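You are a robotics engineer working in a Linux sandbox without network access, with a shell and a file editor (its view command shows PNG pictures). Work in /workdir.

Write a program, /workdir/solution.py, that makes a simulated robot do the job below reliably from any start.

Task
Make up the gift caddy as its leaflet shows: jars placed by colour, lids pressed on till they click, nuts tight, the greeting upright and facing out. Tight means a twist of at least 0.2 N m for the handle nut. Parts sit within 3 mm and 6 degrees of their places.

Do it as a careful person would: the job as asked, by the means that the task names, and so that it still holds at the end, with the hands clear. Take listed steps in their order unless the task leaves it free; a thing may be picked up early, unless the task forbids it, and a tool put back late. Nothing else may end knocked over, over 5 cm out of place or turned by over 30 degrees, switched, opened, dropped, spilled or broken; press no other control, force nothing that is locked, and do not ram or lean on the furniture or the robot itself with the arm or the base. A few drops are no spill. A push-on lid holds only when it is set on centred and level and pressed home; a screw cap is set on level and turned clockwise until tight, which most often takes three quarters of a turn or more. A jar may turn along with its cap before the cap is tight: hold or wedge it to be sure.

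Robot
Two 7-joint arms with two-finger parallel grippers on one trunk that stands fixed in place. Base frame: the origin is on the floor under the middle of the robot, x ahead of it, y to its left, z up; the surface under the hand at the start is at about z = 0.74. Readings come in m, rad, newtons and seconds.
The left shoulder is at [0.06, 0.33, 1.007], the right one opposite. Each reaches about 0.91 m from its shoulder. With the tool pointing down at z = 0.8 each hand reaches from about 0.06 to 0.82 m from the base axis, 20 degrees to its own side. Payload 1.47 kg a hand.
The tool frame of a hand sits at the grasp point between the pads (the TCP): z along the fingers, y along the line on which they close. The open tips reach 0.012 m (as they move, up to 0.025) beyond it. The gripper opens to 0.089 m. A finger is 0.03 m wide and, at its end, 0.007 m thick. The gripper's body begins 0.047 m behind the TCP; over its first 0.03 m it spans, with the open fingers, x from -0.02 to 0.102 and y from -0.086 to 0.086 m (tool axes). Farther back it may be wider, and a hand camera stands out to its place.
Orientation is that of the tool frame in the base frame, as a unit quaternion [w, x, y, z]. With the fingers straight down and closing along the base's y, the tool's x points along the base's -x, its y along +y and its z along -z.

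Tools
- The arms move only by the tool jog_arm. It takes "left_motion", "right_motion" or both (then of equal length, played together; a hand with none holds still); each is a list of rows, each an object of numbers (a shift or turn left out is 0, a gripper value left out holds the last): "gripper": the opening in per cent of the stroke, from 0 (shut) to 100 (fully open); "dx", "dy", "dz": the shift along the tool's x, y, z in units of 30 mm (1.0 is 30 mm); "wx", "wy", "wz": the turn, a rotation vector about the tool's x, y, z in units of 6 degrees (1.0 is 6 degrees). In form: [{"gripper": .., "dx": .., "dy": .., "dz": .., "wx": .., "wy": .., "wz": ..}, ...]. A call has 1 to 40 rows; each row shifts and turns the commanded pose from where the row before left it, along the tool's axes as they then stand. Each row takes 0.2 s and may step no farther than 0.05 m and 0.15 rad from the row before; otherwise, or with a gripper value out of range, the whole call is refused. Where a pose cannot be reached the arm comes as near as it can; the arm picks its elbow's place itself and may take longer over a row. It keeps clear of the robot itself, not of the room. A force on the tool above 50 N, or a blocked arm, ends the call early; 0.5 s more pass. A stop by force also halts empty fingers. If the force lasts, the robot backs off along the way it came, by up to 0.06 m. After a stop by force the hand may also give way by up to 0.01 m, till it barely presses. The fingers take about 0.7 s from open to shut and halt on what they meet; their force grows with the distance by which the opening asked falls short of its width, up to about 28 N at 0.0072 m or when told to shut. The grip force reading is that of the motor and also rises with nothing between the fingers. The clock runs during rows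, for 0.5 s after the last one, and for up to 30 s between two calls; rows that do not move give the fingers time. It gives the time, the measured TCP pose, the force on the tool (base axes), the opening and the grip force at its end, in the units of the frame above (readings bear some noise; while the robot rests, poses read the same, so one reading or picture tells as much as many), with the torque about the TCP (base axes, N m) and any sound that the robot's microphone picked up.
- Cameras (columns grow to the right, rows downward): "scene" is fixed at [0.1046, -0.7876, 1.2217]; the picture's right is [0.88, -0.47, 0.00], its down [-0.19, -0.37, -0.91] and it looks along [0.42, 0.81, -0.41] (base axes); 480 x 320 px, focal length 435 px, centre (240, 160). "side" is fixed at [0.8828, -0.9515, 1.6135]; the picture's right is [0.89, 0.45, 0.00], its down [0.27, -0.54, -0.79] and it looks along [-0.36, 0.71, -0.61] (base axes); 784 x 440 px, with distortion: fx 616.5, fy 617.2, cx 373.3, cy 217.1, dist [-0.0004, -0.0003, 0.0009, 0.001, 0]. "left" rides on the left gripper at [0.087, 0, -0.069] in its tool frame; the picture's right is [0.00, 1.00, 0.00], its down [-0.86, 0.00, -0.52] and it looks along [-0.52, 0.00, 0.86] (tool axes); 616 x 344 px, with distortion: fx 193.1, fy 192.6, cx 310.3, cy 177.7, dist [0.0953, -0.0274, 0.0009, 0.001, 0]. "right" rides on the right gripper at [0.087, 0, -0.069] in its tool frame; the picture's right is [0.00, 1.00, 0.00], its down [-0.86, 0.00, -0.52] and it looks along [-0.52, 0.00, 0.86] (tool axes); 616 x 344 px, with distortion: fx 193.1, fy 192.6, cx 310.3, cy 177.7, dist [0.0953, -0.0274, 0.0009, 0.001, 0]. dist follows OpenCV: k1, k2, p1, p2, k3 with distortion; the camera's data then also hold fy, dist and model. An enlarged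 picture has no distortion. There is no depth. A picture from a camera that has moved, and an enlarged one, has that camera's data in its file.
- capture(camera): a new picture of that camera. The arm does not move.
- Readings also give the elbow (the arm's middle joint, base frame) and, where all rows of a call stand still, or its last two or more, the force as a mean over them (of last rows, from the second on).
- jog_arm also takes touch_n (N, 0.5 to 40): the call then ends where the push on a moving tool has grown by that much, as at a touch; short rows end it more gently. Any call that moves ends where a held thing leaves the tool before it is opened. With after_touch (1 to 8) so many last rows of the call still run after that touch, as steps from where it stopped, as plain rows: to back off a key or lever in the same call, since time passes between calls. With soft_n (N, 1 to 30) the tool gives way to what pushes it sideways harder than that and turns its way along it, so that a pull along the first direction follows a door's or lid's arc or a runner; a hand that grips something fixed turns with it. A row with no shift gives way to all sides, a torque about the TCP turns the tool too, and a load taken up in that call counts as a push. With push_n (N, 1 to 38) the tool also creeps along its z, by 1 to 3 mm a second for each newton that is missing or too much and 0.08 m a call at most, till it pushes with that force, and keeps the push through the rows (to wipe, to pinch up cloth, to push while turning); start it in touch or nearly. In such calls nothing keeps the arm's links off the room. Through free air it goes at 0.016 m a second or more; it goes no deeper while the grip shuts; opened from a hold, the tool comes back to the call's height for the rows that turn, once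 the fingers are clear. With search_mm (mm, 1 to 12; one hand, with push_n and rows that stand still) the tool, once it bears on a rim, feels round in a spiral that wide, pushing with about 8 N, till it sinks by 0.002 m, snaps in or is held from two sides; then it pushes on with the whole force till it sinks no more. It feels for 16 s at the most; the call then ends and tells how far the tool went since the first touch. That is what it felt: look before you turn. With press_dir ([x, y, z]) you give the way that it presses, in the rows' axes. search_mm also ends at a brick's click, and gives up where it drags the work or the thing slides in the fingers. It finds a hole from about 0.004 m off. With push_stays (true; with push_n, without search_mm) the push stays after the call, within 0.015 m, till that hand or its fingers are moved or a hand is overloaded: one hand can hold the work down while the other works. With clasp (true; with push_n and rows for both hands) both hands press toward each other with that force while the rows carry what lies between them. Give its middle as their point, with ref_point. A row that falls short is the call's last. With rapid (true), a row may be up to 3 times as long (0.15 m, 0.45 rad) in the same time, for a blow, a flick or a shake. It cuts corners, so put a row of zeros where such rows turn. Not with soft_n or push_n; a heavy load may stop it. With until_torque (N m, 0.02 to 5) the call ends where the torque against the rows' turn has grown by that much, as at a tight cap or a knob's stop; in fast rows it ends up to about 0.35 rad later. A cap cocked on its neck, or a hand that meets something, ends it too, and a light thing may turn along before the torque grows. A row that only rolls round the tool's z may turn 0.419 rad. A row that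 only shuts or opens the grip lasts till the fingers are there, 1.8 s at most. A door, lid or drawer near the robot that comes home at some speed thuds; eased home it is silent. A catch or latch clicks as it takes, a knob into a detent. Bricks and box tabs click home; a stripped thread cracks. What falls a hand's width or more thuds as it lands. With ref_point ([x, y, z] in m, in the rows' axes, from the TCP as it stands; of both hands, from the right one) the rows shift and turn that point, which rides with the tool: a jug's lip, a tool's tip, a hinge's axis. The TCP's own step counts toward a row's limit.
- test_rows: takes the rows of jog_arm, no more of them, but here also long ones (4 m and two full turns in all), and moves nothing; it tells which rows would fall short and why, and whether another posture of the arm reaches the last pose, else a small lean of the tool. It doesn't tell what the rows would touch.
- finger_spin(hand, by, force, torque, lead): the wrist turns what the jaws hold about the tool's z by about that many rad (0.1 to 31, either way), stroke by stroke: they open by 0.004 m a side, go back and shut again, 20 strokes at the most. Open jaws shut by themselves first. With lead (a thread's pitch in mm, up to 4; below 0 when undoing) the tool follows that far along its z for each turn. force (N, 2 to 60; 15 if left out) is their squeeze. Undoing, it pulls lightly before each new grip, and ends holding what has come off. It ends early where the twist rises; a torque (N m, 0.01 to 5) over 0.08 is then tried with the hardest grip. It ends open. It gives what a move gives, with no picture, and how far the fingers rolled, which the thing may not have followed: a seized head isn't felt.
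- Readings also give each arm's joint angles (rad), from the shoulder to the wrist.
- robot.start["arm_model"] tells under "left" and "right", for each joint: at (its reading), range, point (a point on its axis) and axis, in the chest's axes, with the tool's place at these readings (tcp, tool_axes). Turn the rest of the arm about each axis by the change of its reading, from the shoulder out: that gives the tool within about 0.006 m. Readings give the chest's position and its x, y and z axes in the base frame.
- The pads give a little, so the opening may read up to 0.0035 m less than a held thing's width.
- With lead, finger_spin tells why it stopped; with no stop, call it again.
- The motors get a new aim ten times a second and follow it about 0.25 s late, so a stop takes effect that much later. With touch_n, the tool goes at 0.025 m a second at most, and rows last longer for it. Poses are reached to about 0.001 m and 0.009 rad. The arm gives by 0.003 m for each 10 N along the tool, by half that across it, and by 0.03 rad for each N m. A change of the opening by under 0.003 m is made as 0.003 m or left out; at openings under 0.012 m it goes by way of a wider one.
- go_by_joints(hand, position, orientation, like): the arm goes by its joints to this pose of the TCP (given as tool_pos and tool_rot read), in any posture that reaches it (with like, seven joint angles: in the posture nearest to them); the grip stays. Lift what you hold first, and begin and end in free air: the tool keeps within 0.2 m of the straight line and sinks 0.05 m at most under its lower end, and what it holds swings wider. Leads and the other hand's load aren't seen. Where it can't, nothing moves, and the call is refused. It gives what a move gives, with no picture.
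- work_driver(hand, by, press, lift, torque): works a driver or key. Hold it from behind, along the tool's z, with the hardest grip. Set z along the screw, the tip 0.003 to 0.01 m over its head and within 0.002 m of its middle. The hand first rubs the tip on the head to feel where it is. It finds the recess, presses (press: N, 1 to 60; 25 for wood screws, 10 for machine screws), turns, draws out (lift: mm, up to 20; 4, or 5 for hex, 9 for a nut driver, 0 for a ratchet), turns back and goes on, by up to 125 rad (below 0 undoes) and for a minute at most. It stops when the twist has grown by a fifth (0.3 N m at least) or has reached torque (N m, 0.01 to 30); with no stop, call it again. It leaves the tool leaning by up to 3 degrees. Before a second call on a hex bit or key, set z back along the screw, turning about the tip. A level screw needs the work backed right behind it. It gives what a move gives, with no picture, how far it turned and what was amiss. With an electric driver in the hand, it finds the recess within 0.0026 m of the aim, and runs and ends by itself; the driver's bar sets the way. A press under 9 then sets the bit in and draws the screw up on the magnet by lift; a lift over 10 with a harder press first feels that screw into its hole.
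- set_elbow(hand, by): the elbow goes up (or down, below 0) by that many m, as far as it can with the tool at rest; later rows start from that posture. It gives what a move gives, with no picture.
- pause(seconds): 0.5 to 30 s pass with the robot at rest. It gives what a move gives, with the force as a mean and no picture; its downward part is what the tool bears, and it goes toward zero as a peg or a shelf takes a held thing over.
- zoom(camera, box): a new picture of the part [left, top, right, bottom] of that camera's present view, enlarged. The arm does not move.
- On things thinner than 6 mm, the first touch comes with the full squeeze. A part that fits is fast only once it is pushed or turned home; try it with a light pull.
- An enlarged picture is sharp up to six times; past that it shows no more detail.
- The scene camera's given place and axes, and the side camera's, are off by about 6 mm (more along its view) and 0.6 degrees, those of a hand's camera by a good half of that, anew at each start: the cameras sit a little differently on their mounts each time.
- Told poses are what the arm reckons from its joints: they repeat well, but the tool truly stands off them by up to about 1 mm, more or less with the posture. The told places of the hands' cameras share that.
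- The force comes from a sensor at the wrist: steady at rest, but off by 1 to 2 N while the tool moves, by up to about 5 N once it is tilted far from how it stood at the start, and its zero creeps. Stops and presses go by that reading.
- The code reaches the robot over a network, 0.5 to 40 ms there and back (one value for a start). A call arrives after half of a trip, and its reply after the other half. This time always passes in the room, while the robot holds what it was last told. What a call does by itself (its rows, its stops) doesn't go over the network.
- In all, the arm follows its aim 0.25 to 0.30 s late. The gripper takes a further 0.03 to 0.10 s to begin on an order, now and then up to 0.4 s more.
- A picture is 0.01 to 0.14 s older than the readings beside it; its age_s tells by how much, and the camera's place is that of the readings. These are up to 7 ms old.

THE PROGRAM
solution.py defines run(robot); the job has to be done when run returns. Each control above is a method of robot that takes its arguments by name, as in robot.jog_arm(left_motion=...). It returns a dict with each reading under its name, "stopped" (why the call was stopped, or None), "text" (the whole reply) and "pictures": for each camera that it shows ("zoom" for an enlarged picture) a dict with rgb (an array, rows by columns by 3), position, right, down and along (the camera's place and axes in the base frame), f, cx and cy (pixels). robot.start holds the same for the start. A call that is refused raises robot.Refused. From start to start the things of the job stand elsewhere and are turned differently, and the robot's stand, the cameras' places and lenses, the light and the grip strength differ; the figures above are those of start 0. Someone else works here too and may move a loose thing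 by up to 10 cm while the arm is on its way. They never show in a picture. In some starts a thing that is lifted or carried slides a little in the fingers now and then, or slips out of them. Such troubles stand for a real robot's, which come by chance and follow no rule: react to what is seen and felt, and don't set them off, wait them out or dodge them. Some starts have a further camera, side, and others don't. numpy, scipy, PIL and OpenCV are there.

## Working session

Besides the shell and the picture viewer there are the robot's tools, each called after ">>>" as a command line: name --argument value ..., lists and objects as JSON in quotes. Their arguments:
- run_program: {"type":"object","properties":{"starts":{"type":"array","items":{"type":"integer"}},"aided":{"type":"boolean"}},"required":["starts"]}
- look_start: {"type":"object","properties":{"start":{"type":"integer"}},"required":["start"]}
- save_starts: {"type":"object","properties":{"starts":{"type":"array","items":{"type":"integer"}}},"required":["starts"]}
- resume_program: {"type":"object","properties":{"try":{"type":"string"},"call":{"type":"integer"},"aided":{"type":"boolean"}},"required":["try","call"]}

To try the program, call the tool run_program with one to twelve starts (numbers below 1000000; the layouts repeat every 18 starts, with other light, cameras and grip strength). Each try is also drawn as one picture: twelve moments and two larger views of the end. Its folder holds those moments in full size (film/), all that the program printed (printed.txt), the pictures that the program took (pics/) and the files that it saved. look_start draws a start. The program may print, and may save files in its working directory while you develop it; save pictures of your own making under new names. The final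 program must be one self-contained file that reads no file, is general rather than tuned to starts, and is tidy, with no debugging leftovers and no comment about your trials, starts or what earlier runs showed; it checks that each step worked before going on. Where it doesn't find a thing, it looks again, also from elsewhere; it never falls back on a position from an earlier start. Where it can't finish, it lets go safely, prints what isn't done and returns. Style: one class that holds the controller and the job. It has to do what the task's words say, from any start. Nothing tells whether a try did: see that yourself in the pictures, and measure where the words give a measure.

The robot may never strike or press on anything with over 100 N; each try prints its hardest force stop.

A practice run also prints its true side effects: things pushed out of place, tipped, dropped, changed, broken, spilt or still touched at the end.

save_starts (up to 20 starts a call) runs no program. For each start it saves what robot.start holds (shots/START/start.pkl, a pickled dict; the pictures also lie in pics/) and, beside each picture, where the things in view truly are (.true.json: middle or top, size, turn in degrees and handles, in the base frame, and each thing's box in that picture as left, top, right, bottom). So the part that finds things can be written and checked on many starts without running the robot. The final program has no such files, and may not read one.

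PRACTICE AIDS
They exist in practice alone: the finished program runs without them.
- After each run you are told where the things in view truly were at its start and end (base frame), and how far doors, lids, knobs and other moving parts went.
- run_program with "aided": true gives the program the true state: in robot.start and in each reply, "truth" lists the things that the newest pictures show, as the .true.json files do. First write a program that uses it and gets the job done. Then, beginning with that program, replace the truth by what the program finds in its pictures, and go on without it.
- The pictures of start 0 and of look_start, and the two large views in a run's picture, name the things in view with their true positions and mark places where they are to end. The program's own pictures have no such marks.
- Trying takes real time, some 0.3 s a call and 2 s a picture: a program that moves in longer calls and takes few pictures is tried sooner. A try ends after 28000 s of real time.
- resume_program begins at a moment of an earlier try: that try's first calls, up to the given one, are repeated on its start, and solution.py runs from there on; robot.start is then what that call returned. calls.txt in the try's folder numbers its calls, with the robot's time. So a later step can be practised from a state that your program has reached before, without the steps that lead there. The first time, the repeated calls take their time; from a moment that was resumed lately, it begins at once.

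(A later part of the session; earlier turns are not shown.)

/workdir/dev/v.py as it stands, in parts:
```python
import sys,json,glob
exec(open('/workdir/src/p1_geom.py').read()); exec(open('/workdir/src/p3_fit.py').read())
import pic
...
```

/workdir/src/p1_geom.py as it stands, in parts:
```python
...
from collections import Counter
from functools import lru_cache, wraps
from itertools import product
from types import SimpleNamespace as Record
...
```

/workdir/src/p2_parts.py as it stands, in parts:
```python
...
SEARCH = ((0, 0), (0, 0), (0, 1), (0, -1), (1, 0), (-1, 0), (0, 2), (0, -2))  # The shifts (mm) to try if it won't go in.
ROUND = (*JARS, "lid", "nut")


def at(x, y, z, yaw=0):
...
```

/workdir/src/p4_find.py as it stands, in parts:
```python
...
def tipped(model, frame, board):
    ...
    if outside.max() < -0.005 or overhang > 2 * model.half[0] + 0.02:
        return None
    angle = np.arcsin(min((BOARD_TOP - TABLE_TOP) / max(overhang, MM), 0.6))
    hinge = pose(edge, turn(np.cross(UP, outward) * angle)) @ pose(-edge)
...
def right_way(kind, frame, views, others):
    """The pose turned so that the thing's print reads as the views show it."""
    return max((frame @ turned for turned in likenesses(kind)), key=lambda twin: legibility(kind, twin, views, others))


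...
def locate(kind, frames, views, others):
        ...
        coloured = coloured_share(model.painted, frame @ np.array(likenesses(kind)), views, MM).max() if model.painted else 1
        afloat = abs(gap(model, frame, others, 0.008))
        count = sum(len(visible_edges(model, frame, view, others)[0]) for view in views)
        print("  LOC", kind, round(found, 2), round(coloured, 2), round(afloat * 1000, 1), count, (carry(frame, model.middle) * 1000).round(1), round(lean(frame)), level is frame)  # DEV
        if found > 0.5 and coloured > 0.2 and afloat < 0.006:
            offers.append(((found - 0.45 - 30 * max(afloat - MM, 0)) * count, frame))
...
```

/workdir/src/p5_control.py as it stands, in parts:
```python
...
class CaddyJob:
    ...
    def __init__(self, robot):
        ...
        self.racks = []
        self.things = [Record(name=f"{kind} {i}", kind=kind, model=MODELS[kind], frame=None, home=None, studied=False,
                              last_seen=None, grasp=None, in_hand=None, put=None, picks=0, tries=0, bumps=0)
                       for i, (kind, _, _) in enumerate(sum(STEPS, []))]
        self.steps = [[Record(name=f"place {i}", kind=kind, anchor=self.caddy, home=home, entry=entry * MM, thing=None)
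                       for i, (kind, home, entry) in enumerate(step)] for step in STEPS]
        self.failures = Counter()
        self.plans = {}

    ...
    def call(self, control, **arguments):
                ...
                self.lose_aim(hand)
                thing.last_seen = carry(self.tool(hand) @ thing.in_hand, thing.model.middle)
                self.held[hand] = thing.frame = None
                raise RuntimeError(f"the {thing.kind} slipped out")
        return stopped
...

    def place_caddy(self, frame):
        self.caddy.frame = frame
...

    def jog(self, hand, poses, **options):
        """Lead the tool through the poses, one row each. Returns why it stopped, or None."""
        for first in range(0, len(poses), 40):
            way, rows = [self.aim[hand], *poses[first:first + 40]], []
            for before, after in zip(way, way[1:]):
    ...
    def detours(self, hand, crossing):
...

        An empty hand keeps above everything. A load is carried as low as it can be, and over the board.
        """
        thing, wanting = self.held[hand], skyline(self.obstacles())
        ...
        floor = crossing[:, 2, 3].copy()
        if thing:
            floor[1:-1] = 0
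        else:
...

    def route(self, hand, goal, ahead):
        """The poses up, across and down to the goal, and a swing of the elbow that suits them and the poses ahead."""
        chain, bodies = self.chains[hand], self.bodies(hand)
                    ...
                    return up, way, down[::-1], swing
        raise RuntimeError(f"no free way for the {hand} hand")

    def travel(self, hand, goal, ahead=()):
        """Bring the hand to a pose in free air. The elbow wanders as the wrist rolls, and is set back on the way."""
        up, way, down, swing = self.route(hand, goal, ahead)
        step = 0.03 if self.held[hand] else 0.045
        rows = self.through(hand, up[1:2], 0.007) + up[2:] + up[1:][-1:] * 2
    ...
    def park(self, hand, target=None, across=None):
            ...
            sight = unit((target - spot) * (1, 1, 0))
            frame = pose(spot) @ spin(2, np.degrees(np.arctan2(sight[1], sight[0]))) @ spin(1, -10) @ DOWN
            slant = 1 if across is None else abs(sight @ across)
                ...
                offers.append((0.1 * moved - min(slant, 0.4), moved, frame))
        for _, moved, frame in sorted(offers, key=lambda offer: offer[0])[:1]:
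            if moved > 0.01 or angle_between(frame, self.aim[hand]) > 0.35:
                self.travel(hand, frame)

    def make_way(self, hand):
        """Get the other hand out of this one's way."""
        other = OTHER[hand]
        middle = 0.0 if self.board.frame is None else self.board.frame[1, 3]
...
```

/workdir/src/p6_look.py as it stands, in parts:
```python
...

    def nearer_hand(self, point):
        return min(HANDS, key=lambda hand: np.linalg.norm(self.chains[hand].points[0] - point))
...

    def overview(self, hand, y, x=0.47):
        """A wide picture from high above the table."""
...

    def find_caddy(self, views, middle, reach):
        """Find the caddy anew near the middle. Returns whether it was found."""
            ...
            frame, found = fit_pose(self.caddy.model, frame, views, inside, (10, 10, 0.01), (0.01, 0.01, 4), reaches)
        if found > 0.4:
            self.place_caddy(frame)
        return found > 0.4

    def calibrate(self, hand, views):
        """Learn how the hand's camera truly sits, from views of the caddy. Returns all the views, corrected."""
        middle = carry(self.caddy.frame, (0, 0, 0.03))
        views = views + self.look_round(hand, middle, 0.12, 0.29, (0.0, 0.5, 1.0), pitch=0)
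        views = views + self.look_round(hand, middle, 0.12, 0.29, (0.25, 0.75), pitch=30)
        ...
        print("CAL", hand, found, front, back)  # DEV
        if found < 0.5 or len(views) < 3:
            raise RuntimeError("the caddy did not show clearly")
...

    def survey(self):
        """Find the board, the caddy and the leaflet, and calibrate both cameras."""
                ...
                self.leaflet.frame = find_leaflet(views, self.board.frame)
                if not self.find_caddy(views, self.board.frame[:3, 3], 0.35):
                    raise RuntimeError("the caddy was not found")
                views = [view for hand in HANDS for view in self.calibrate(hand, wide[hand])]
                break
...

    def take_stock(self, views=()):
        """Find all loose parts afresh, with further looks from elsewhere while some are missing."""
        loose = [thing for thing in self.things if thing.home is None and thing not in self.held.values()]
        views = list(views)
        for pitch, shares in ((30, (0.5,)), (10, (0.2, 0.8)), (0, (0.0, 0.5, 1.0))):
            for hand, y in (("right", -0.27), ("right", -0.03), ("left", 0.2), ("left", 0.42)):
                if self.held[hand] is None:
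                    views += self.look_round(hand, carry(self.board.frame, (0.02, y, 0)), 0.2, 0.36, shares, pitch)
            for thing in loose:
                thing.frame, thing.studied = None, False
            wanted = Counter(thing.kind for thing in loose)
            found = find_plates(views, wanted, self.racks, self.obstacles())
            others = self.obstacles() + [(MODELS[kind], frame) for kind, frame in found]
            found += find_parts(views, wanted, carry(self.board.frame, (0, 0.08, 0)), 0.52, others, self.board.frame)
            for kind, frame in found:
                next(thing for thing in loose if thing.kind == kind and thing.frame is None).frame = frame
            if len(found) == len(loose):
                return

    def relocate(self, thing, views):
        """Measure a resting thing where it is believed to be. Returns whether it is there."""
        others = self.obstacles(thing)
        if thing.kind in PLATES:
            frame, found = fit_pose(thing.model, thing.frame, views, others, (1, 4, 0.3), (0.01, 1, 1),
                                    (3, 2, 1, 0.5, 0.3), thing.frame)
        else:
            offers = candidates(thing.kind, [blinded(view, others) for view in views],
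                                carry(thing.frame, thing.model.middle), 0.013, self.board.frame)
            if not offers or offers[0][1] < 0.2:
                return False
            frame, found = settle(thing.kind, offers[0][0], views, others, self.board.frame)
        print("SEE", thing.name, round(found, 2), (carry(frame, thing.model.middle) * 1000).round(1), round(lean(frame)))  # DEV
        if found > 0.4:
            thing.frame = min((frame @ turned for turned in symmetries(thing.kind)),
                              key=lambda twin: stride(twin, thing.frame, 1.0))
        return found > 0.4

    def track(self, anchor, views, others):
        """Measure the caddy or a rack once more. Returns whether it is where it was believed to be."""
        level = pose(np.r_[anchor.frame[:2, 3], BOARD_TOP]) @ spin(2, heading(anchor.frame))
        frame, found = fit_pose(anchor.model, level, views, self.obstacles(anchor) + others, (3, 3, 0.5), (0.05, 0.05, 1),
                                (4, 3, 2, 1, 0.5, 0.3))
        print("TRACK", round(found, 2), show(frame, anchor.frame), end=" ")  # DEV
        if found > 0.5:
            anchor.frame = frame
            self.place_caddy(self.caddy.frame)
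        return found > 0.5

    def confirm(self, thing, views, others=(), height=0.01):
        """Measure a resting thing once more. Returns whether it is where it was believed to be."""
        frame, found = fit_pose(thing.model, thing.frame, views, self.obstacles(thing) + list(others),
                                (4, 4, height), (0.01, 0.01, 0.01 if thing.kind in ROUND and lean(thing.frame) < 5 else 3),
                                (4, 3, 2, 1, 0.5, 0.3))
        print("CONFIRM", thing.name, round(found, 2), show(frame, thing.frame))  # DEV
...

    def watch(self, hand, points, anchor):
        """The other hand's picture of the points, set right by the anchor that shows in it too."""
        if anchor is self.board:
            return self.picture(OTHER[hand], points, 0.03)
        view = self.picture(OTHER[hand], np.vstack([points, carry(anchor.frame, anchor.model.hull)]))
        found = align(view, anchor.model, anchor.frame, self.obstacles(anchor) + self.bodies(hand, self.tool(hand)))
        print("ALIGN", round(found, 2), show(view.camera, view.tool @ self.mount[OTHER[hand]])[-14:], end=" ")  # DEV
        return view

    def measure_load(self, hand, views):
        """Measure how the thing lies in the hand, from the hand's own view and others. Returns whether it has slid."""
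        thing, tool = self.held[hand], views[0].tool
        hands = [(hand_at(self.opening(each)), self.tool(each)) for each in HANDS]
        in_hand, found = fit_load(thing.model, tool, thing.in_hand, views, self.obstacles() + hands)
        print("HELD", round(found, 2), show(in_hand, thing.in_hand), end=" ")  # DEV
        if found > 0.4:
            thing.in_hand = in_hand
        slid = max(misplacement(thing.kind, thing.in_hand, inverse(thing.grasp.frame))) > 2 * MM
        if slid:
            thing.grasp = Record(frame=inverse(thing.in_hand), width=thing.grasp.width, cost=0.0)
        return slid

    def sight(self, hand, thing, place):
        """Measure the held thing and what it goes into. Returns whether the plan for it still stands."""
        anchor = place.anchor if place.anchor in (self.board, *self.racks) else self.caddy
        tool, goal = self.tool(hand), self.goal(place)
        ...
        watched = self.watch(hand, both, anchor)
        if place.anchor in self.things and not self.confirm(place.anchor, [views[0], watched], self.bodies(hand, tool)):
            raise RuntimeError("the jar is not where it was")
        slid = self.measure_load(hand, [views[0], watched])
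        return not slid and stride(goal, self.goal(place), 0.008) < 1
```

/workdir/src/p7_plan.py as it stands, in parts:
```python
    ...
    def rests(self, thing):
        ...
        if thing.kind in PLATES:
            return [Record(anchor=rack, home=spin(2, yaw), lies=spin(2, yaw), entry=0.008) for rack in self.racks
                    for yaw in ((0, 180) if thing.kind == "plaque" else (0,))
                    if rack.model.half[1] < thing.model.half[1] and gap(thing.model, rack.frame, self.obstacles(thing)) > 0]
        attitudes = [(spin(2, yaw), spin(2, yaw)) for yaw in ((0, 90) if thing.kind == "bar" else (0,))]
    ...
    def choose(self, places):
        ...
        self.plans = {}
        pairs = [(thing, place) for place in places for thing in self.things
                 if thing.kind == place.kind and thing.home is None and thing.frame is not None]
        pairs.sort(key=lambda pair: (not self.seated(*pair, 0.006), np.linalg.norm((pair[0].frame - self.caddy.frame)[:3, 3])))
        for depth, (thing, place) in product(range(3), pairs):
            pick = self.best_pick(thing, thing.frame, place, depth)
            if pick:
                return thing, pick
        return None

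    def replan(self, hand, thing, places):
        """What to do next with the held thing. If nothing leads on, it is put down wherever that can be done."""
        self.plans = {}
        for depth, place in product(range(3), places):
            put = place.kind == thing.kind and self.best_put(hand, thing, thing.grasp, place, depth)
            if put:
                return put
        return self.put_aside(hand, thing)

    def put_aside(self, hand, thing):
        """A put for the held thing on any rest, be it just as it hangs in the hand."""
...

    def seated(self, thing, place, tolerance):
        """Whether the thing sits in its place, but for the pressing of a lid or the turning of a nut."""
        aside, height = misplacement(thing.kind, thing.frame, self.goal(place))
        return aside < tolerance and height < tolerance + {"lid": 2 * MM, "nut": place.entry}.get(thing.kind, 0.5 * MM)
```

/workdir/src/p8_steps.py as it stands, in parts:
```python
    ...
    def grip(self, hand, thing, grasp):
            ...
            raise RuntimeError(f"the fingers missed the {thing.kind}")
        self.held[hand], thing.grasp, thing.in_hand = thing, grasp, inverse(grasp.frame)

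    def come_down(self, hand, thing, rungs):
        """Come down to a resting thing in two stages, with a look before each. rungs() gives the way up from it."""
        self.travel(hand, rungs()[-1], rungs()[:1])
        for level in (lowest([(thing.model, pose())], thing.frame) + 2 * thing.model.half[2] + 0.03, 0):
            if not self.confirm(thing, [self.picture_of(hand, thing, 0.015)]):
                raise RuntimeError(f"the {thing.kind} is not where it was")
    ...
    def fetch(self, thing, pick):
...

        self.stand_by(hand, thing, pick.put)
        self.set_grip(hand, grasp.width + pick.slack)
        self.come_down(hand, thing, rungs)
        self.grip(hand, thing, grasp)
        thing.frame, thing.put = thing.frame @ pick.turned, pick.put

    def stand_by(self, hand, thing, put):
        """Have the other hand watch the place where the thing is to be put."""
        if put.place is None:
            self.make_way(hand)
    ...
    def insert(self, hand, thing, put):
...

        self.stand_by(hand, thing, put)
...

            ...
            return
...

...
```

```bash
cd /workdir && python3 - <<'E'
p='src/p4_find.py'; s=open(p).read()
s=s.replace('''    """The pose turned so that the thing's print reads as the views show it."""
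    return max((frame @ turned for turned in likenesses(kind)), key=lambda twin: legibility(kind, twin, views, others))
''','''    """The pose turned so that the thing's print reads as the views show it; as it is, where they don't tell."""
    twins = [frame @ turned for turned in likenesses(kind)]
    scores = [legibility(kind, twin, views, others) + 3 * (twin is twins[0]) for twin in twins]
    print("READ", np.round(scores), end=" ")  # DEV
    return twins[np.argmax(scores)]
''')
s=s.replace('''        afloat = abs(gap(model, frame, others, 0.008))
''','''        afloat = abs(gap(model, frame, others, 0.008))
        apart = min(distance_to(other.shape, carry(inverse(place) @ frame, model.middle)) for other, place in others)
''').replace("and afloat < 0.006:","and afloat < 0.006 and apart > 0.4 * model.half.min() - MM:")
open(p,'w').write(s)

p='src/p5_control.py'; s=open(p).read()
s=s.replace('''        self.things = [Record(name=f"{kind} {i}", kind=kind, model=MODELS[kind], frame=None, home=None, studied=False,
                              last_seen=None, grasp=None, in_hand=None, put=None, picks=0, tries=0, bumps=0)
''','''        self.things = [Record(name=f"{kind} {i}", kind=kind, model=MODELS[kind], frame=None, last_seen=None, home=None,
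                              studied=False, fastened=False, grasp=None, in_hand=None, put=None,
                              tries=0, bumps=0, slides=0, troubles=0)
''')
s=s.replace('''        self.failures = Counter()
''','''        self.focus = None
        self.in_doubt = False
        self.sweeps = 0
        self.failures = Counter()
''')
s=s.replace('''                thing.last_seen = carry(self.tool(hand) @ thing.in_hand, thing.model.middle)
                self.held[hand] = thing.frame = None
                raise''','''                self.held[hand], thing.frame = None, self.tool(hand) @ thing.in_hand
                self.lose(thing)
                raise''')
s=s.replace('''    def place_caddy(self, frame):''','''    def loose(self):
        """The things that lie about, as far as they have been found."""
        return [thing for thing in self.things if thing.frame is not None and thing.home is None and thing not in self.held.values()]

    def missing(self):
        return [thing for thing in self.things if thing.frame is None]

    @staticmethod
    def middle(thing):
        return carry(thing.frame, thing.model.middle)

    @staticmethod
    def lose(thing):
        thing.last_seen, thing.frame, thing.studied, thing.fastened = thing.frame, None, False, False

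    def place_caddy(self, frame):''')
s=s.replace('''        An empty hand keeps above everything. A load is carried as low as it can be, and over the board.
''','''        An empty hand keeps above everything. A load is carried over the board, and low where the way is known.
''').replace('''        if thing:
            floor[1:-1] = 0''','''        if thing and not self.in_doubt:
            floor[1:-1] = 0''')
s=s.replace("@ spin(1, -10) @ DOWN","@ spin(1, -20) @ DOWN")
s=s.replace('''                self.travel(hand, frame)

    def make_way''','''                self.travel(hand, frame)
        if not self.held[hand] and self.opening(hand) < STROKE - 0.01:
            self.set_grip(hand, STROKE)

    def make_way''')
s=s.replace('def jog(self, hand, poses, **options)','def jog(self, hand, frames, **options)').replace('range(0, len(poses), 40)','range(0, len(frames), 40)').replace('*poses[first:first + 40]','*frames[first:first + 40]')
open(p,'w').write(s)

p='src/p6_look.py'; s=open(p).read()
a=s.index('    def nearer_hand'); b=s.index('    def overview')
s=s[:a]+'''    def free_hand(self, point):
        """The hand that is to look at the point: the nearer one, unless it holds something."""
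        return min(HANDS, key=lambda hand: (bool(self.held[hand]), np.linalg.norm(self.chains[hand].points[0] - point)))

    def look_from(self, hand, frames, target, radius):
        """Pictures of what lies within the radius of the target, from those of these poses that the hand gets to."""
        views = []
        self.make_way(hand)
        if self.opening(hand) < STROKE - 0.01:
            self.set_grip(hand, STROKE)
        for frame in frames:
            if self.route(hand, frame):
                self.travel(hand, frame)
                views.append(self.picture(hand, target + rim(cylinder(radius / MM, (-15, 15)), 0)))
        return views

    def look_round(self, hand, target, radius, distance, shares, pitch=0):
        """Pictures of what lies within the radius of the target, from viewpoints at these shares of the wrist's roll."""
        frames = self.viewpoints(hand, target, distance, pitch)
        chosen = sorted({round(share * (len(frames) - 1)) for share in shares if frames}, reverse=bool(self.joints(hand)[6] > 0))
        return self.look_from(hand, [frames[i] for i in chosen], target, radius)

    def look_at_face(self, thing, side):
        """A picture, if one can be had, of the side of a plate that its x points to (1) or away from (-1)."""
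        target = self.middle(thing)
        offers = [(side * unit((frame @ MOUNT)[:3, 3] - target) @ thing.frame[:3, 0], hand, frame)
                  for hand in HANDS if not self.held[hand] for frame in self.viewpoints(hand, target, 0.3, -20)]
        return [view for facing, hand, frame in sorted(offers, key=lambda offer: offer[0])[-1:] if facing > 0.4
                for view in self.look_from(hand, [frame], target, thing.model.half.max())]

'''+s[b:]
a=s.index('    def find_caddy'); b=s.index('    def calibrate')
s=s[:a]+s[b:]
s=s.replace('''        middle = carry(self.caddy.frame, (0, 0, 0.03))
''','''        middle = carry(self.caddy.frame, (0, 0, 0.045))
''')
s=s.replace('''        if found < 0.5 or len(views) < 3:''','''        if found < 0.55 or len(views) < 3:''')
s=s.replace('''                if not self.find_caddy(views, self.board.frame[:3, 3], 0.35):
                    raise RuntimeError("the caddy was not found")
''','''                offers = candidates("caddy", views, self.board.frame[:3, 3], 0.35, self.board.frame)
                if not offers or offers[0][1] < 0.3:
                    raise RuntimeError("the caddy was not found")
                self.caddy.frame, _ = fit_pose(self.caddy.model, offers[0][0], views, [], (10, 10, 0.01), (0.01, 0.01, 4),
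                                               (8, 6, 4, 4, 3, 2, 1))
''')
a=s.index('    def take_stock'); b=s.index('    def track')
s=s[:a]+'''    def take_stock(self, views=()):
        """Look all over the table for the missing parts, where they stand or lie flat; from more sides while some are left."""
        views = list(views)
        for pitch, shares in ((30, (0.5,)), (10, (0.2, 0.8))):
            for hand, y in (("right", -0.27), ("right", -0.03), ("left", 0.2), ("left", 0.42)):
                if self.missing() and not self.held[hand]:
                    views += self.look_round(hand, carry(self.board.frame, (0.02, y, 0.015)), 0.2, 0.36, shares, pitch)
            wanted = Counter(thing.kind for thing in self.missing())
            found = find_plates(views, wanted, self.racks, self.obstacles())
            others = self.obstacles() + [(MODELS[kind], frame) for kind, frame in found]
            for kind, frame in found + find_parts(views, wanted, carry(self.board.frame, (0, 0.08, 0)), 0.52, others, self.board.frame):
                thing = next(thing for thing in self.missing() if thing.kind == kind)
                thing.frame = frame
                thing.studied = thing.last_seen is None and kind != "plaque" and lean(frame) < 5 \\
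                    and abs(beyond(self.board.frame, frame[:3, 3]).max()) > 0.025

    def review(self, spot):
        """Look round the spot from many sides: check what is believed to lie there, and search for what is missing."""
        spot = np.r_[spot[:2], BOARD_TOP + 0.025]
        hand = self.free_hand(spot)
        views = self.look_round(hand, spot, 0.15, 0.27, np.linspace(0, 1, 5)) + self.look_round(hand, spot, 0.15, 0.3, (0.5,), 28)
        if np.linalg.norm(self.middle(self.caddy) - spot) < 0.2 and not self.track(self.caddy, views):
            self.find_caddy()
        doubted = [thing for thing in self.loose() if np.linalg.norm(self.middle(thing) - spot) < 0.14 and not self.confirm(thing, views)]
        sought = self.missing() + doubted
        for thing in doubted:
            self.lose(thing)
        for thing in sought:
            others = self.obstacles() + self.supports()
            frames = guesses(thing.kind, views, spot, 0.16, others, self.board.frame) + [thing.last_seen] * (thing in doubted)
            thing.frame = locate(thing.kind, frames, views, others)
            print("FOUND", thing.name, thing.frame is not None and ((self.middle(thing) * 1000).round(), round(lean(thing.frame))))  # DEV

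    def search(self):
        """Find what is missing: where it was last seen, then all over the table."""
        for thing in self.missing():
            if thing.frame is None and thing.last_seen is not None:
                self.review(carry(thing.last_seen, thing.model.middle))
        if self.missing():
            self.sweeps += 1
            self.take_stock()
        for y, x in product((0.0, 0.2, -0.2, 0.4, -0.36, 0.58), (-0.1, 0.1)):
            if self.missing():
                self.review(carry(self.board.frame, (x, y, 0)))
        if self.missing():
            raise RuntimeError(f"the {self.missing()[0].kind} is missing")

    def find_caddy(self):
        """Find the caddy after it has been moved."""
        middle = self.middle(self.caddy)
        views = self.look_round(self.free_hand(middle), middle, 0.22, 0.33, (0.1, 0.5, 0.9))
        contents = [(thing.model, thing.home) for thing in self.things if thing.home is not None]
        frame, found = find_moved(self.caddy.model, self.caddy.frame, contents, views)
        if not found > 0.66:
            raise RuntimeError("the caddy was not found")
        self.place_caddy(frame)

    def study(self, thing):
        """Measure a thing closely from several sides."""
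        middle = self.middle(thing)
        views = self.look_round(self.free_hand(middle), middle, thing.model.half.max(), 0.24, (0.05, 0.35, 0.65, 0.95))
        if thing.kind == "plaque":
            views += self.look_at_face(thing, -1) or self.look_at_face(thing, 1)
        frame = locate(thing.kind, [thing.frame], views, self.obstacles(thing) + self.supports())
        print("STUDY", thing.name, frame is not None and show(frame, thing.frame))  # DEV
        if frame is None:
            self.lose(thing)
            raise RuntimeError(f"the {thing.kind} is not where it was")
        thing.frame, thing.studied = frame, True

'''+s[b:]
s=s.replace("def track(self, anchor, views, others):","def track(self, anchor, views, others=()):").replace("self.obstacles(anchor) + others, (3, 3, 0.5)","self.obstacles(anchor) + list(others), (3, 3, 0.5)")
s=s.replace('''        if found > 0.5:
            anchor.frame = frame
            self.place_caddy(self.caddy.frame)
        return found > 0.5
''','''        if found > 0.66:
            anchor.frame = frame
            self.place_caddy(self.caddy.frame)
        return found > 0.66
''')
s=s.replace('''    def confirm(self, thing, views, others=(), height=0.01):
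        """Measure a resting thing once more. Returns whether it is where it was believed to be."""
        frame, found = fit_pose(thing.model, thing.frame, views, self.obstacles(thing) + list(others),
                                (4, 4, height), (0.01, 0.01, 0.01 if thing.kind in ROUND and lean(thing.frame) < 5 else 3),
                                (4, 3, 2, 1, 0.5, 0.3))''','''    def confirm(self, thing, views, others=(), height=0.01, tilt=0.01):
        """Measure a resting thing once more. Returns whether it is where it was believed to be."""
        frame, found = fit_pose(thing.model, thing.frame, views, self.obstacles(thing) + list(others), (4, 4, height),
                                (tilt, tilt, 0.01 if thing.kind in ROUND and abs(thing.frame[2, 2]) > 0.99 else 3),
                                (4, 3, 2, 1, 0.5, 0.3))''')
s=s.replace('''        if found > 0.4:
            thing.frame = frame
            if thing.home is not None:
                thing.home = inverse(self.caddy.frame) @ frame
        return found > 0.4
''','''        if found > 0.5:
            thing.frame = frame
            if thing.home is not None:
                thing.home = inverse(self.caddy.frame) @ frame
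        return found > 0.5
''')
a=s.index('    def watch'); b=s.index('    def sight')
s=s[:a]+'''    def watch(self, hand, points, anchor):
        """The other hand's picture of the points, set right by a second one of the anchor."""
        view = self.picture(OTHER[hand], points, 0.02)
        if anchor is not self.board:
            whole = self.picture_of(OTHER[hand], anchor, 0.02)
            found = align(whole, anchor.model, anchor.frame, self.obstacles(anchor) + self.bodies(hand, self.tool(hand)))
            print("ALIGN", round(found, 2), show(whole.camera, view.camera)[-14:], end=" ")  # DEV
            view.camera = whole.camera
        return view

    def measure_load(self, hand, views):
        """Measure how the thing lies in the hand, from the hand's own view and others. Returns whether it has slid."""
        thing, tool = self.held[hand], views[0].tool
        others = self.obstacles() + [(hand_at(self.opening(each)), self.tool(each)) for each in HANDS]
        in_hand, found = fit_load(thing.model, tool, thing.in_hand, views, others)
        print("HELD", round(found, 2), show(in_hand, thing.in_hand), end=" ")  # DEV
        if found > 0.45:
            thing.in_hand = inverse(tool) @ right_way("plaque", tool @ in_hand, views, others) if thing.kind == "plaque" else in_hand
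        slid = max(misplacement(thing.kind, thing.in_hand, inverse(thing.grasp.frame))) > (2.5 + 1.5 * thing.slides) * MM
        if slid:
            thing.slides += 1
            thing.grasp = Record(frame=inverse(thing.in_hand), width=thing.grasp.width, cost=0.0)
        return slid

'''+s[b:]
s=s.replace('''            if not self.track(anchor, views, load) and anchor is self.caddy \\
                    and not self.find_caddy([self.picture(each) for each in HANDS], anchor.frame[:3, 3], 0.14):
''','''            if not self.track(anchor, views, load) and anchor is self.caddy:
''')
s=s.replace('''        if place.anchor in self.things and not self.confirm(place.anchor, [views[0], watched], self.bodies(hand, tool)):
            raise RuntimeError("the jar is not where it was")
''','')
open(p,'w').write(s)

p='src/p5_control.py'; s=open(p).read()
s=s.replace('''    def route(self, hand, goal, ahead):
        """The poses up, across and down to the goal, and a swing of the elbow that suits them and the poses ahead."""''','''    def route(self, hand, goal, ahead=()):
        """The poses up, across and down to the goal, and a swing of the elbow that suits them and the poses ahead; or None."""''')
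s=s.replace('''        raise RuntimeError(f"no free way for the {hand} hand")
''','''        return None
''').replace('''        up, way, down, swing = self.route(hand, goal, ahead)
''','''        route = self.route(hand, goal, ahead)
        if route is None:
            raise RuntimeError(f"no free way for the {hand} hand")
        up, way, down, swing = route
''')
s=s.replace('''        for _, moved, frame in sorted(offers, key=lambda offer: offer[0])[:1]:
            if moved > 0.01 or angle_between(frame, self.aim[hand]) > 0.35:
                self.travel(hand, frame)
''','''        for _, moved, frame in sorted(offers, key=lambda offer: offer[0]):
            if moved < 0.01 and angle_between(frame, self.aim[hand]) < 0.35:
                break
            if self.route(hand, frame):
                self.travel(hand, frame)
                break
''')
open(p,'w').write(s)
E
grep -n "poses" src/p[5-8]*.py | grep -v '"""' | cut -c1-140
```

```text
src/p7_plan.py:116:            poses = [(hand, body, frame @ tool @ pose((0, 0, -back)))
src/p7_plan.py:118:            points = np.vstack([carry(frame, thing.model.hull), *(carry(tool, body.hull) for _, body, tool in poses)])
src/p7_plan.py:121:                ends = [(hand, pose(spot) @ tool) for hand, _, tool in poses]
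src/p8_steps.py:91:        poses = [self.aim[hand]]
src/p8_steps.py:93:            poses += straight(poses[-1], lifted(goal, height), step)
src/p8_steps.py:94:        stopped = self.jog(hand, poses[1:], touch_n=4)
```

```bash
cd /workdir && python3 - <<'E'
p='src/p7_plan.py'; s=open(p).read()
s=s.replace("            poses = [(hand, body","            stops = [(hand, body").replace("for _, body, tool in poses)","for _, body, tool in stops)").replace("for hand, _, tool in poses]","for hand, _, tool in stops]")
s=s.replace('''        pairs = [(thing, place) for place in places for thing in self.things
                 if thing.kind == place.kind and thing.home is None and thing.frame is not None]
''','''        pairs = [(thing, place) for place in places for thing in self.loose() if thing.kind == place.kind]
''')
s=s.replace('''            if pick:
                return thing, pick
        return None
''','''            if pick:
                return thing, pick
        for thing, _ in pairs:
            pick = self.any_pick(thing)
            if pick and self.failures[thing.name] < 2:
                self.failures[thing.name] += 1
                return thing, Record(**vars(pick), put=None, total=0)
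        return None

    def any_pick(self, thing):
        """The best way to take hold of the thing, whatever comes after, or None."""
        picks = (self.stance(hand, thing, grasp, thing.frame, NARROW) for grasp in grasps(thing.kind) for hand in HANDS)
        return min(islice(filter(None, picks), 6), key=lambda pick: pick.cost + pick.grasp.cost, default=None)
''')
a=s.index('    def seated')
s=s[:a]+'''    def seated(self, thing, place, tolerance):
        """Whether the thing sits in its place, but for the pressing of a lid or the turning of a nut.

        Only a jar has play there; the others' seats keep them from being far aside.
        """
        aside, height = misplacement(thing.kind, thing.frame, self.goal(place))
        return aside < tolerance + (0 if thing.kind in JARS else 2 * MM) \\
            and height < tolerance + {"lid": 2 * MM, "nut": place.entry}.get(thing.kind, 0.5 * MM)
'''
open(p,'w').write(s)
p='src/p1_geom.py'; s=open(p).read()
s=s.replace("import product","import islice, product")
open(p,'w').write(s)

p='src/p8_steps.py'; s=open(p).read()
s=s.replace('''        poses = [self.aim[hand]]
        for height, step in marks + [(-0.005, 0.0015)]:
            poses += straight(poses[-1], lifted(goal, height), step)
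        stopped = self.jog(hand, poses[1:], touch_n=4)
''','''        rows = [self.aim[hand]]
        for height, step in marks + [(-0.005, 0.0015)]:
            rows += straight(rows[-1], lifted(goal, height), step)
        stopped = self.jog(hand, rows[1:], touch_n=4)
''')
s=s.replace('''        self.held[hand], thing.grasp, thing.in_hand = thing, grasp, inverse(grasp.frame)
''','''        self.held[hand], thing.grasp, thing.in_hand = thing, grasp, inverse(grasp.frame)
        thing.slides = thing.troubles = 0
''')
s=s.replace('''        for level in (lowest([(thing.model, pose())], thing.frame) + 2 * thing.model.half[2] + 0.03, 0):
''','''        for level in (carry(thing.frame, thing.model.hull)[:, 2].max() + 0.03, 0):
''')
s=s.replace('''        self.stand_by(hand, thing, pick.put)
        self.set_grip(hand, grasp.width + pick.slack)
        self.come_down(hand, thing, rungs)
        self.grip(hand, thing, grasp)
        thing.frame, thing.put = thing.frame @ pick.turned, pick.put

    def stand_by(self, hand, thing, put):
        """Have the other hand watch the place where the thing is to be put."""
        if put.place is None:''','''        self.set_grip(hand, grasp.width + pick.slack)
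        self.come_down(hand, thing, rungs)
        self.grip(hand, thing, grasp)
        thing.frame = thing.frame @ pick.turned

    def stand_by(self, hand, put):
        """Have the other hand watch the place where a thing is to be put."""
        if put is None or put.place is None:''')
s=s.replace("self.stand_by(hand, thing, put)","self.stand_by(hand, put)")
a=s.index('    def deliver'); b=s.index('    def press')
s=s[:a]+'''    def deliver(self, hand, thing, put):
        """Set the held thing into its place or onto a rest, fasten it there, let go and look how it sits."""
        place, final = put.place, put.place in self.open_places()
        thing.frame, self.focus = self.tool(hand) @ thing.in_hand, self.goal(place)[:3, 3]
        in_place = final and thing.kind in FASTENED and thing.tries % 3 < 2 and self.seated(thing, place, 0.002)
        if not in_place and not self.insert(hand, thing, put):
            return
        thing.tries += final
        if final and thing.kind == "nut":
            self.tighten(hand, thing, place)
        frame = self.goal(place) if final else place.anchor.frame @ place.lies
        offset = carry(self.tool(hand) @ thing.in_hand, thing.model.middle) - carry(frame, thing.model.middle)
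        thing.frame, thing.studied = pose(offset * (1, 1, 0)) @ frame, not final and place.lies is place.home
        self.let_go(hand, thing.grasp.width)
        if final and thing.kind == "lid":
            self.press(hand, thing)
        thing.fastened = final
        self.rise(hand)
        if final and thing.kind != "plaque":
            self.look_back(hand, thing)

    def look_back(self, hand, thing):
        """Measure a thing that the hand has just left in the caddy."""
        views = [self.picture_of(hand, self.caddy), self.picture_of(hand, thing)]
        self.track(self.caddy, views[:1])
        views.append(self.watch(hand, carry(thing.frame, thing.model.hull), self.caddy))
        thing.studied = self.confirm(thing, views, height=2, tilt=0.01 if thing.kind in ROUND else 1)

    def count_in(self, thing, place):
        """Take a thing that sits well in its place as done. A lid's jar is first set right, if the pressing has shifted it."""
        print("DONE", thing.name, (np.array(misplacement(thing.kind, thing.frame, self.goal(place))) * 1000).round(1), show(thing.frame, self.goal(place)))  # DEV
        thing.home, place.thing = inverse(self.caddy.frame) @ thing.frame, thing
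        if thing.kind in JARS:
            self.steps[3][self.steps[2].index(place)].anchor, thing.studied = thing, False

    def centre(self, lid, place):
        """Bring a jar with its lid on to the middle of its cell. Returns whether it had to be moved."""
        jar, cell = place.anchor, self.steps[2][self.steps[3].index(place)]
        jar.frame = pose((lid.frame - jar.frame)[:3, 3] * (1, 1, 0)) @ jar.frame
        jar.home, shift = inverse(self.caddy.frame) @ jar.frame, (self.goal(cell) - jar.frame)[:3, 3] * (1, 1, 0)
        self.plans = {}
        pick = np.linalg.norm(shift) > (1.4 + 0.3 * lid.tries) * MM and self.any_pick(lid)
        print("CENTRE", (shift * 1000).round(1), bool(pick))  # DEV
        if pick:
            lid.tries += 1
            self.make_way(pick.hand)
            self.fetch(lid, pick)
            self.held[pick.hand], lid.studied = None, False
            shift = (self.goal(cell) - lid.frame)[:3, 3] * (1, 1, 0)
            self.jog(pick.hand, self.through(pick.hand, [pose(shift) @ self.aim[pick.hand]], 0.0015), touch_n=8)
            lid.frame = pose(shift) @ lid.frame
            self.let_go(pick.hand, lid.grasp.width)
            self.rise(pick.hand)
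            self.look_back(pick.hand, lid)
        return bool(pick)

    def inspect_jars(self, jars):
        """Measure from several sides where the open jars stand in their cells."""
        middle = carry(self.caddy.frame, (0, 0, 0.05))
        hand = self.free_hand(middle)
        views = self.look_round(hand, middle, 0.11, 0.27, (0.05, 0.35, 0.65, 0.95), 10)
        if not self.track(self.caddy, views):
            raise RuntimeError("the caddy is not where it was")
        for jar in jars:
            self.confirm(jar, views)
            jar.studied = True

'''+s[b:]
a=s.index('    def advance')
s=s[:a]+'''    def advance(self, places):
        """Do the next thing toward filling these places: carry on what is held, or check, or take, a thing for them."""
        for hand, thing in self.held.items():
            if thing:
                put = thing.put or (self.replan(hand, thing, places) if thing.troubles < 2 else self.put_aside(hand, thing))
                thing.put = None
                print("LEG", self.state["clock"], hand, "handover" if put.place is None else "place" if put.place in places else "rest")  # DEV
                return self.hand_over(hand, thing, put) if put.place is None else self.deliver(hand, thing, put)
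        for thing, place in product(self.loose(), places):
            if thing.kind == place.kind and not thing.studied:
                self.focus = self.middle(thing)
                return self.study(thing)
            if thing.kind == place.kind and (thing.fastened or thing.kind not in FASTENED) \\
                    and self.seated(thing, place, (1.6 + 0.3 * thing.tries) * MM):
                return (thing.kind == "lid" and self.centre(thing, place)) or self.count_in(thing, place)
        if places[0].kind == "lid" and not all(place.anchor.studied for place in places):
            self.focus = self.middle(self.caddy)
            return self.inspect_jars([place.anchor for place in places])
        chosen = self.choose(places)
        if chosen is None:
            raise RuntimeError(f"the {places[0].kind} cannot be taken")
        thing, pick = chosen
        print("PLAN", self.state["clock"], thing.name, pick.hand, round(lean(inverse(pick.grasp.frame))), round(pick.total, 1))  # DEV
        self.failures[thing.name, pick.hand, id(pick.grasp)] += 1
        self.focus = self.middle(thing)
        self.stand_by(pick.hand, pick.put)
        self.fetch(thing, pick)
        thing.put, thing.fastened = pick.put, False
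        return None

    def set_down(self, hand):
        """Lower the load just where it is till it touches something, and let go."""
        thing, frame = self.held[hand], self.aim[hand]
        self.jog(hand, self.through(hand, [lifted(frame, TABLE_TOP - lowest(self.bodies(hand), frame))], 0.005), touch_n=4)
        thing.frame = self.tool(hand) @ thing.in_hand
        self.lose(thing)
        self.let_go(hand, thing.grasp.width + 0.005)

    def recover(self):
        """After a setback, bring the hands up and find out how things stand."""
        self.in_doubt = True
        for hand, thing in self.held.items():
            if thing and thing.troubles > 3:
                self.set_down(hand)
            if not self.held[hand] and self.opening(hand) < 0.012:
                self.set_grip(hand, 0.0125)
            self.rise(hand)
        if not self.missing():
            self.review(self.focus)
        self.search()
        for place in self.steps[2]:
            if place.thing:
                place.thing.studied = False
        self.in_doubt = False

    def finish(self):
        """Put down what is still held, clear the hands away, and tell what isn't done."""
        for hand in HANDS:
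            with suppress(RuntimeError):
                for _ in range(3):
                    if thing := self.held[hand]:
                        self.deliver(hand, thing, self.put_aside(hand, thing))
            with suppress(RuntimeError):
                if self.held[hand]:
                    self.set_down(hand)
            with suppress(RuntimeError):
                self.rise(hand)
                self.park(hand)
        undone = Counter(place.kind for step in self.steps for place in step if place.thing is None)
        print("Not in place:", ", ".join(f"{count} x {kind}" for kind, count in undone.items()) if undone else "nothing")

    def work(self):
        """Do the steps in their order, and try again after a setback, for as long as there is hope."""
        surveyed, upset, setbacks = False, False, 0
        for _ in range(300):
            if not self.open_places() or setbacks > (20 if surveyed else 3) or self.sweeps > 4:
                break
            try:
                if not surveyed:
                    self.survey(setbacks)
                    surveyed = True
                elif upset:
                    self.recover()
                self.search()
                upset = False
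                checkpoint(self)  # DEV
                self.advance(self.open_places())
            except RuntimeError as trouble:
                print("Setback:", trouble)
                setbacks, upset = setbacks + 1, surveyed
                for thing in filter(None, self.held.values()):
                    thing.troubles, thing.put = thing.troubles + 1, None
        self.finish()
'''
open(p,'w').write(s)

p='src/p6_look.py'; s=open(p).read()
a=s.index('    def survey'); b=s.index('    def take_stock')
s=s[:a]+'''    def survey(self, attempt):
        """Find the board, the caddy, the leaflet and the parts, and calibrate both cameras. Each attempt looks from elsewhere."""
        wide = {hand: [self.overview(hand, y + 0.04 * attempt, 0.47 + 0.02 * attempt)] for hand, y in (("right", -0.1), ("left", 0.3))}
        views = wide["right"] + wide["left"]
        offers = candidates("board", views, np.array([0.55, 0.05]), 0.3, None)
        if not offers or offers[0][1] < 0.6:
            raise RuntimeError("the board was not found")
        self.board.frame = offers[0][0]
        self.leaflet.frame = find_leaflet(views, self.board.frame)
        offers = candidates("caddy", views, self.board.frame[:3, 3], 0.35, self.board.frame)
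        if not offers or offers[0][1] < 0.3:
            raise RuntimeError("the caddy was not found")
        self.caddy.frame, _ = fit_pose(self.caddy.model, offers[0][0], views, [], (10, 10, 0.01), (0.01, 0.01, 4), (8, 6, 4, 4, 3, 2, 1))
        views = [view for hand in HANDS for view in self.calibrate(hand, wide[hand])]
        self.board.frame, _ = fit_pose(self.board.model, self.board.frame, views, self.obstacles(),
                                       (10, 10, 0.01), (0.01, 0.01, 2), (10, 8, 6, 4, 2, 1))
        self.leaflet.frame = find_leaflet(views, self.board.frame)
        self.racks = [Record(name=f"rack {i}", model=model, frame=self.board.frame @ frame) for i, (_, frame, model) in enumerate(RACKS)]
        self.take_stock(wide["right"] + wide["left"])

'''+s[b:]
open(p,'w').write(s)
p='src/p1_geom.py'; s=open(p).read()
s=s.replace("from functools","from contextlib import suppress\nfrom functools")
open(p,'w').write(s)
p='src/p2_parts.py'; s=open(p).read()
s=s.replace('''ROUND = (*JARS, "lid", "nut")
''','''ROUND = (*JARS, "lid", "nut")
FASTENED = ("lid", "nut")
''')
open(p,'w').write(s)
p='src/p7_plan.py'; s=open(p).read()
s=s.replace('''            return [Record(anchor=rack, home=spin(2, yaw), lies=spin(2, yaw), entry=0.008) for rack in self.racks
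                    for yaw in ((0, 180) if thing.kind == "plaque" else (0,))
''','''            homes = likenesses("plaque") if False else [spin(2, yaw) for yaw in ((0, 180) if thing.kind == "plaque" else (0,))]
            return [Record(anchor=rack, home=home, lies=home, entry=0.008) for rack in self.racks for home in homes
''').replace('likenesses("plaque") if False else ','')
open(p,'w').write(s)
E
sed -n '/def rests/,/return self.open_rests/p' src/p7_plan.py; grep -n "def finger\|fingers rolled" -r src | head
```

```text
    def rests(self, thing):
        """Places where the thing can be put down and taken anew, best first. A nut may be let tip onto its face."""
        if thing.kind in PLATES:
            homes = [spin(2, yaw) for yaw in ((0, 180) if thing.kind == "plaque" else (0,))]
            return [Record(anchor=rack, home=home, lies=home, entry=0.008) for rack in self.racks for home in homes
                    if rack.model.half[1] < thing.model.half[1] and gap(thing.model, rack.frame, self.obstacles(thing)) > 0]
        attitudes = [(spin(2, yaw), spin(2, yaw)) for yaw in ((0, 90) if thing.kind == "bar" else (0,))]
        for yaw in range(0, 360, 90):
            if thing.kind in JARS:
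                attitudes.append((spin(2, yaw) @ spin(1, 90),) * 2)
            if thing.kind == "nut":
                attitudes.append((spin(2, yaw) @ spin(1, 45), pose()))
        return self.open_rests(thing, attitudes)
src/p8_steps.py:226:            print("SPIN", show(nut.frame, self.goal(place))[:16], stopped, self.state["fingers rolled"], self.opening(hand))  # DEV
```

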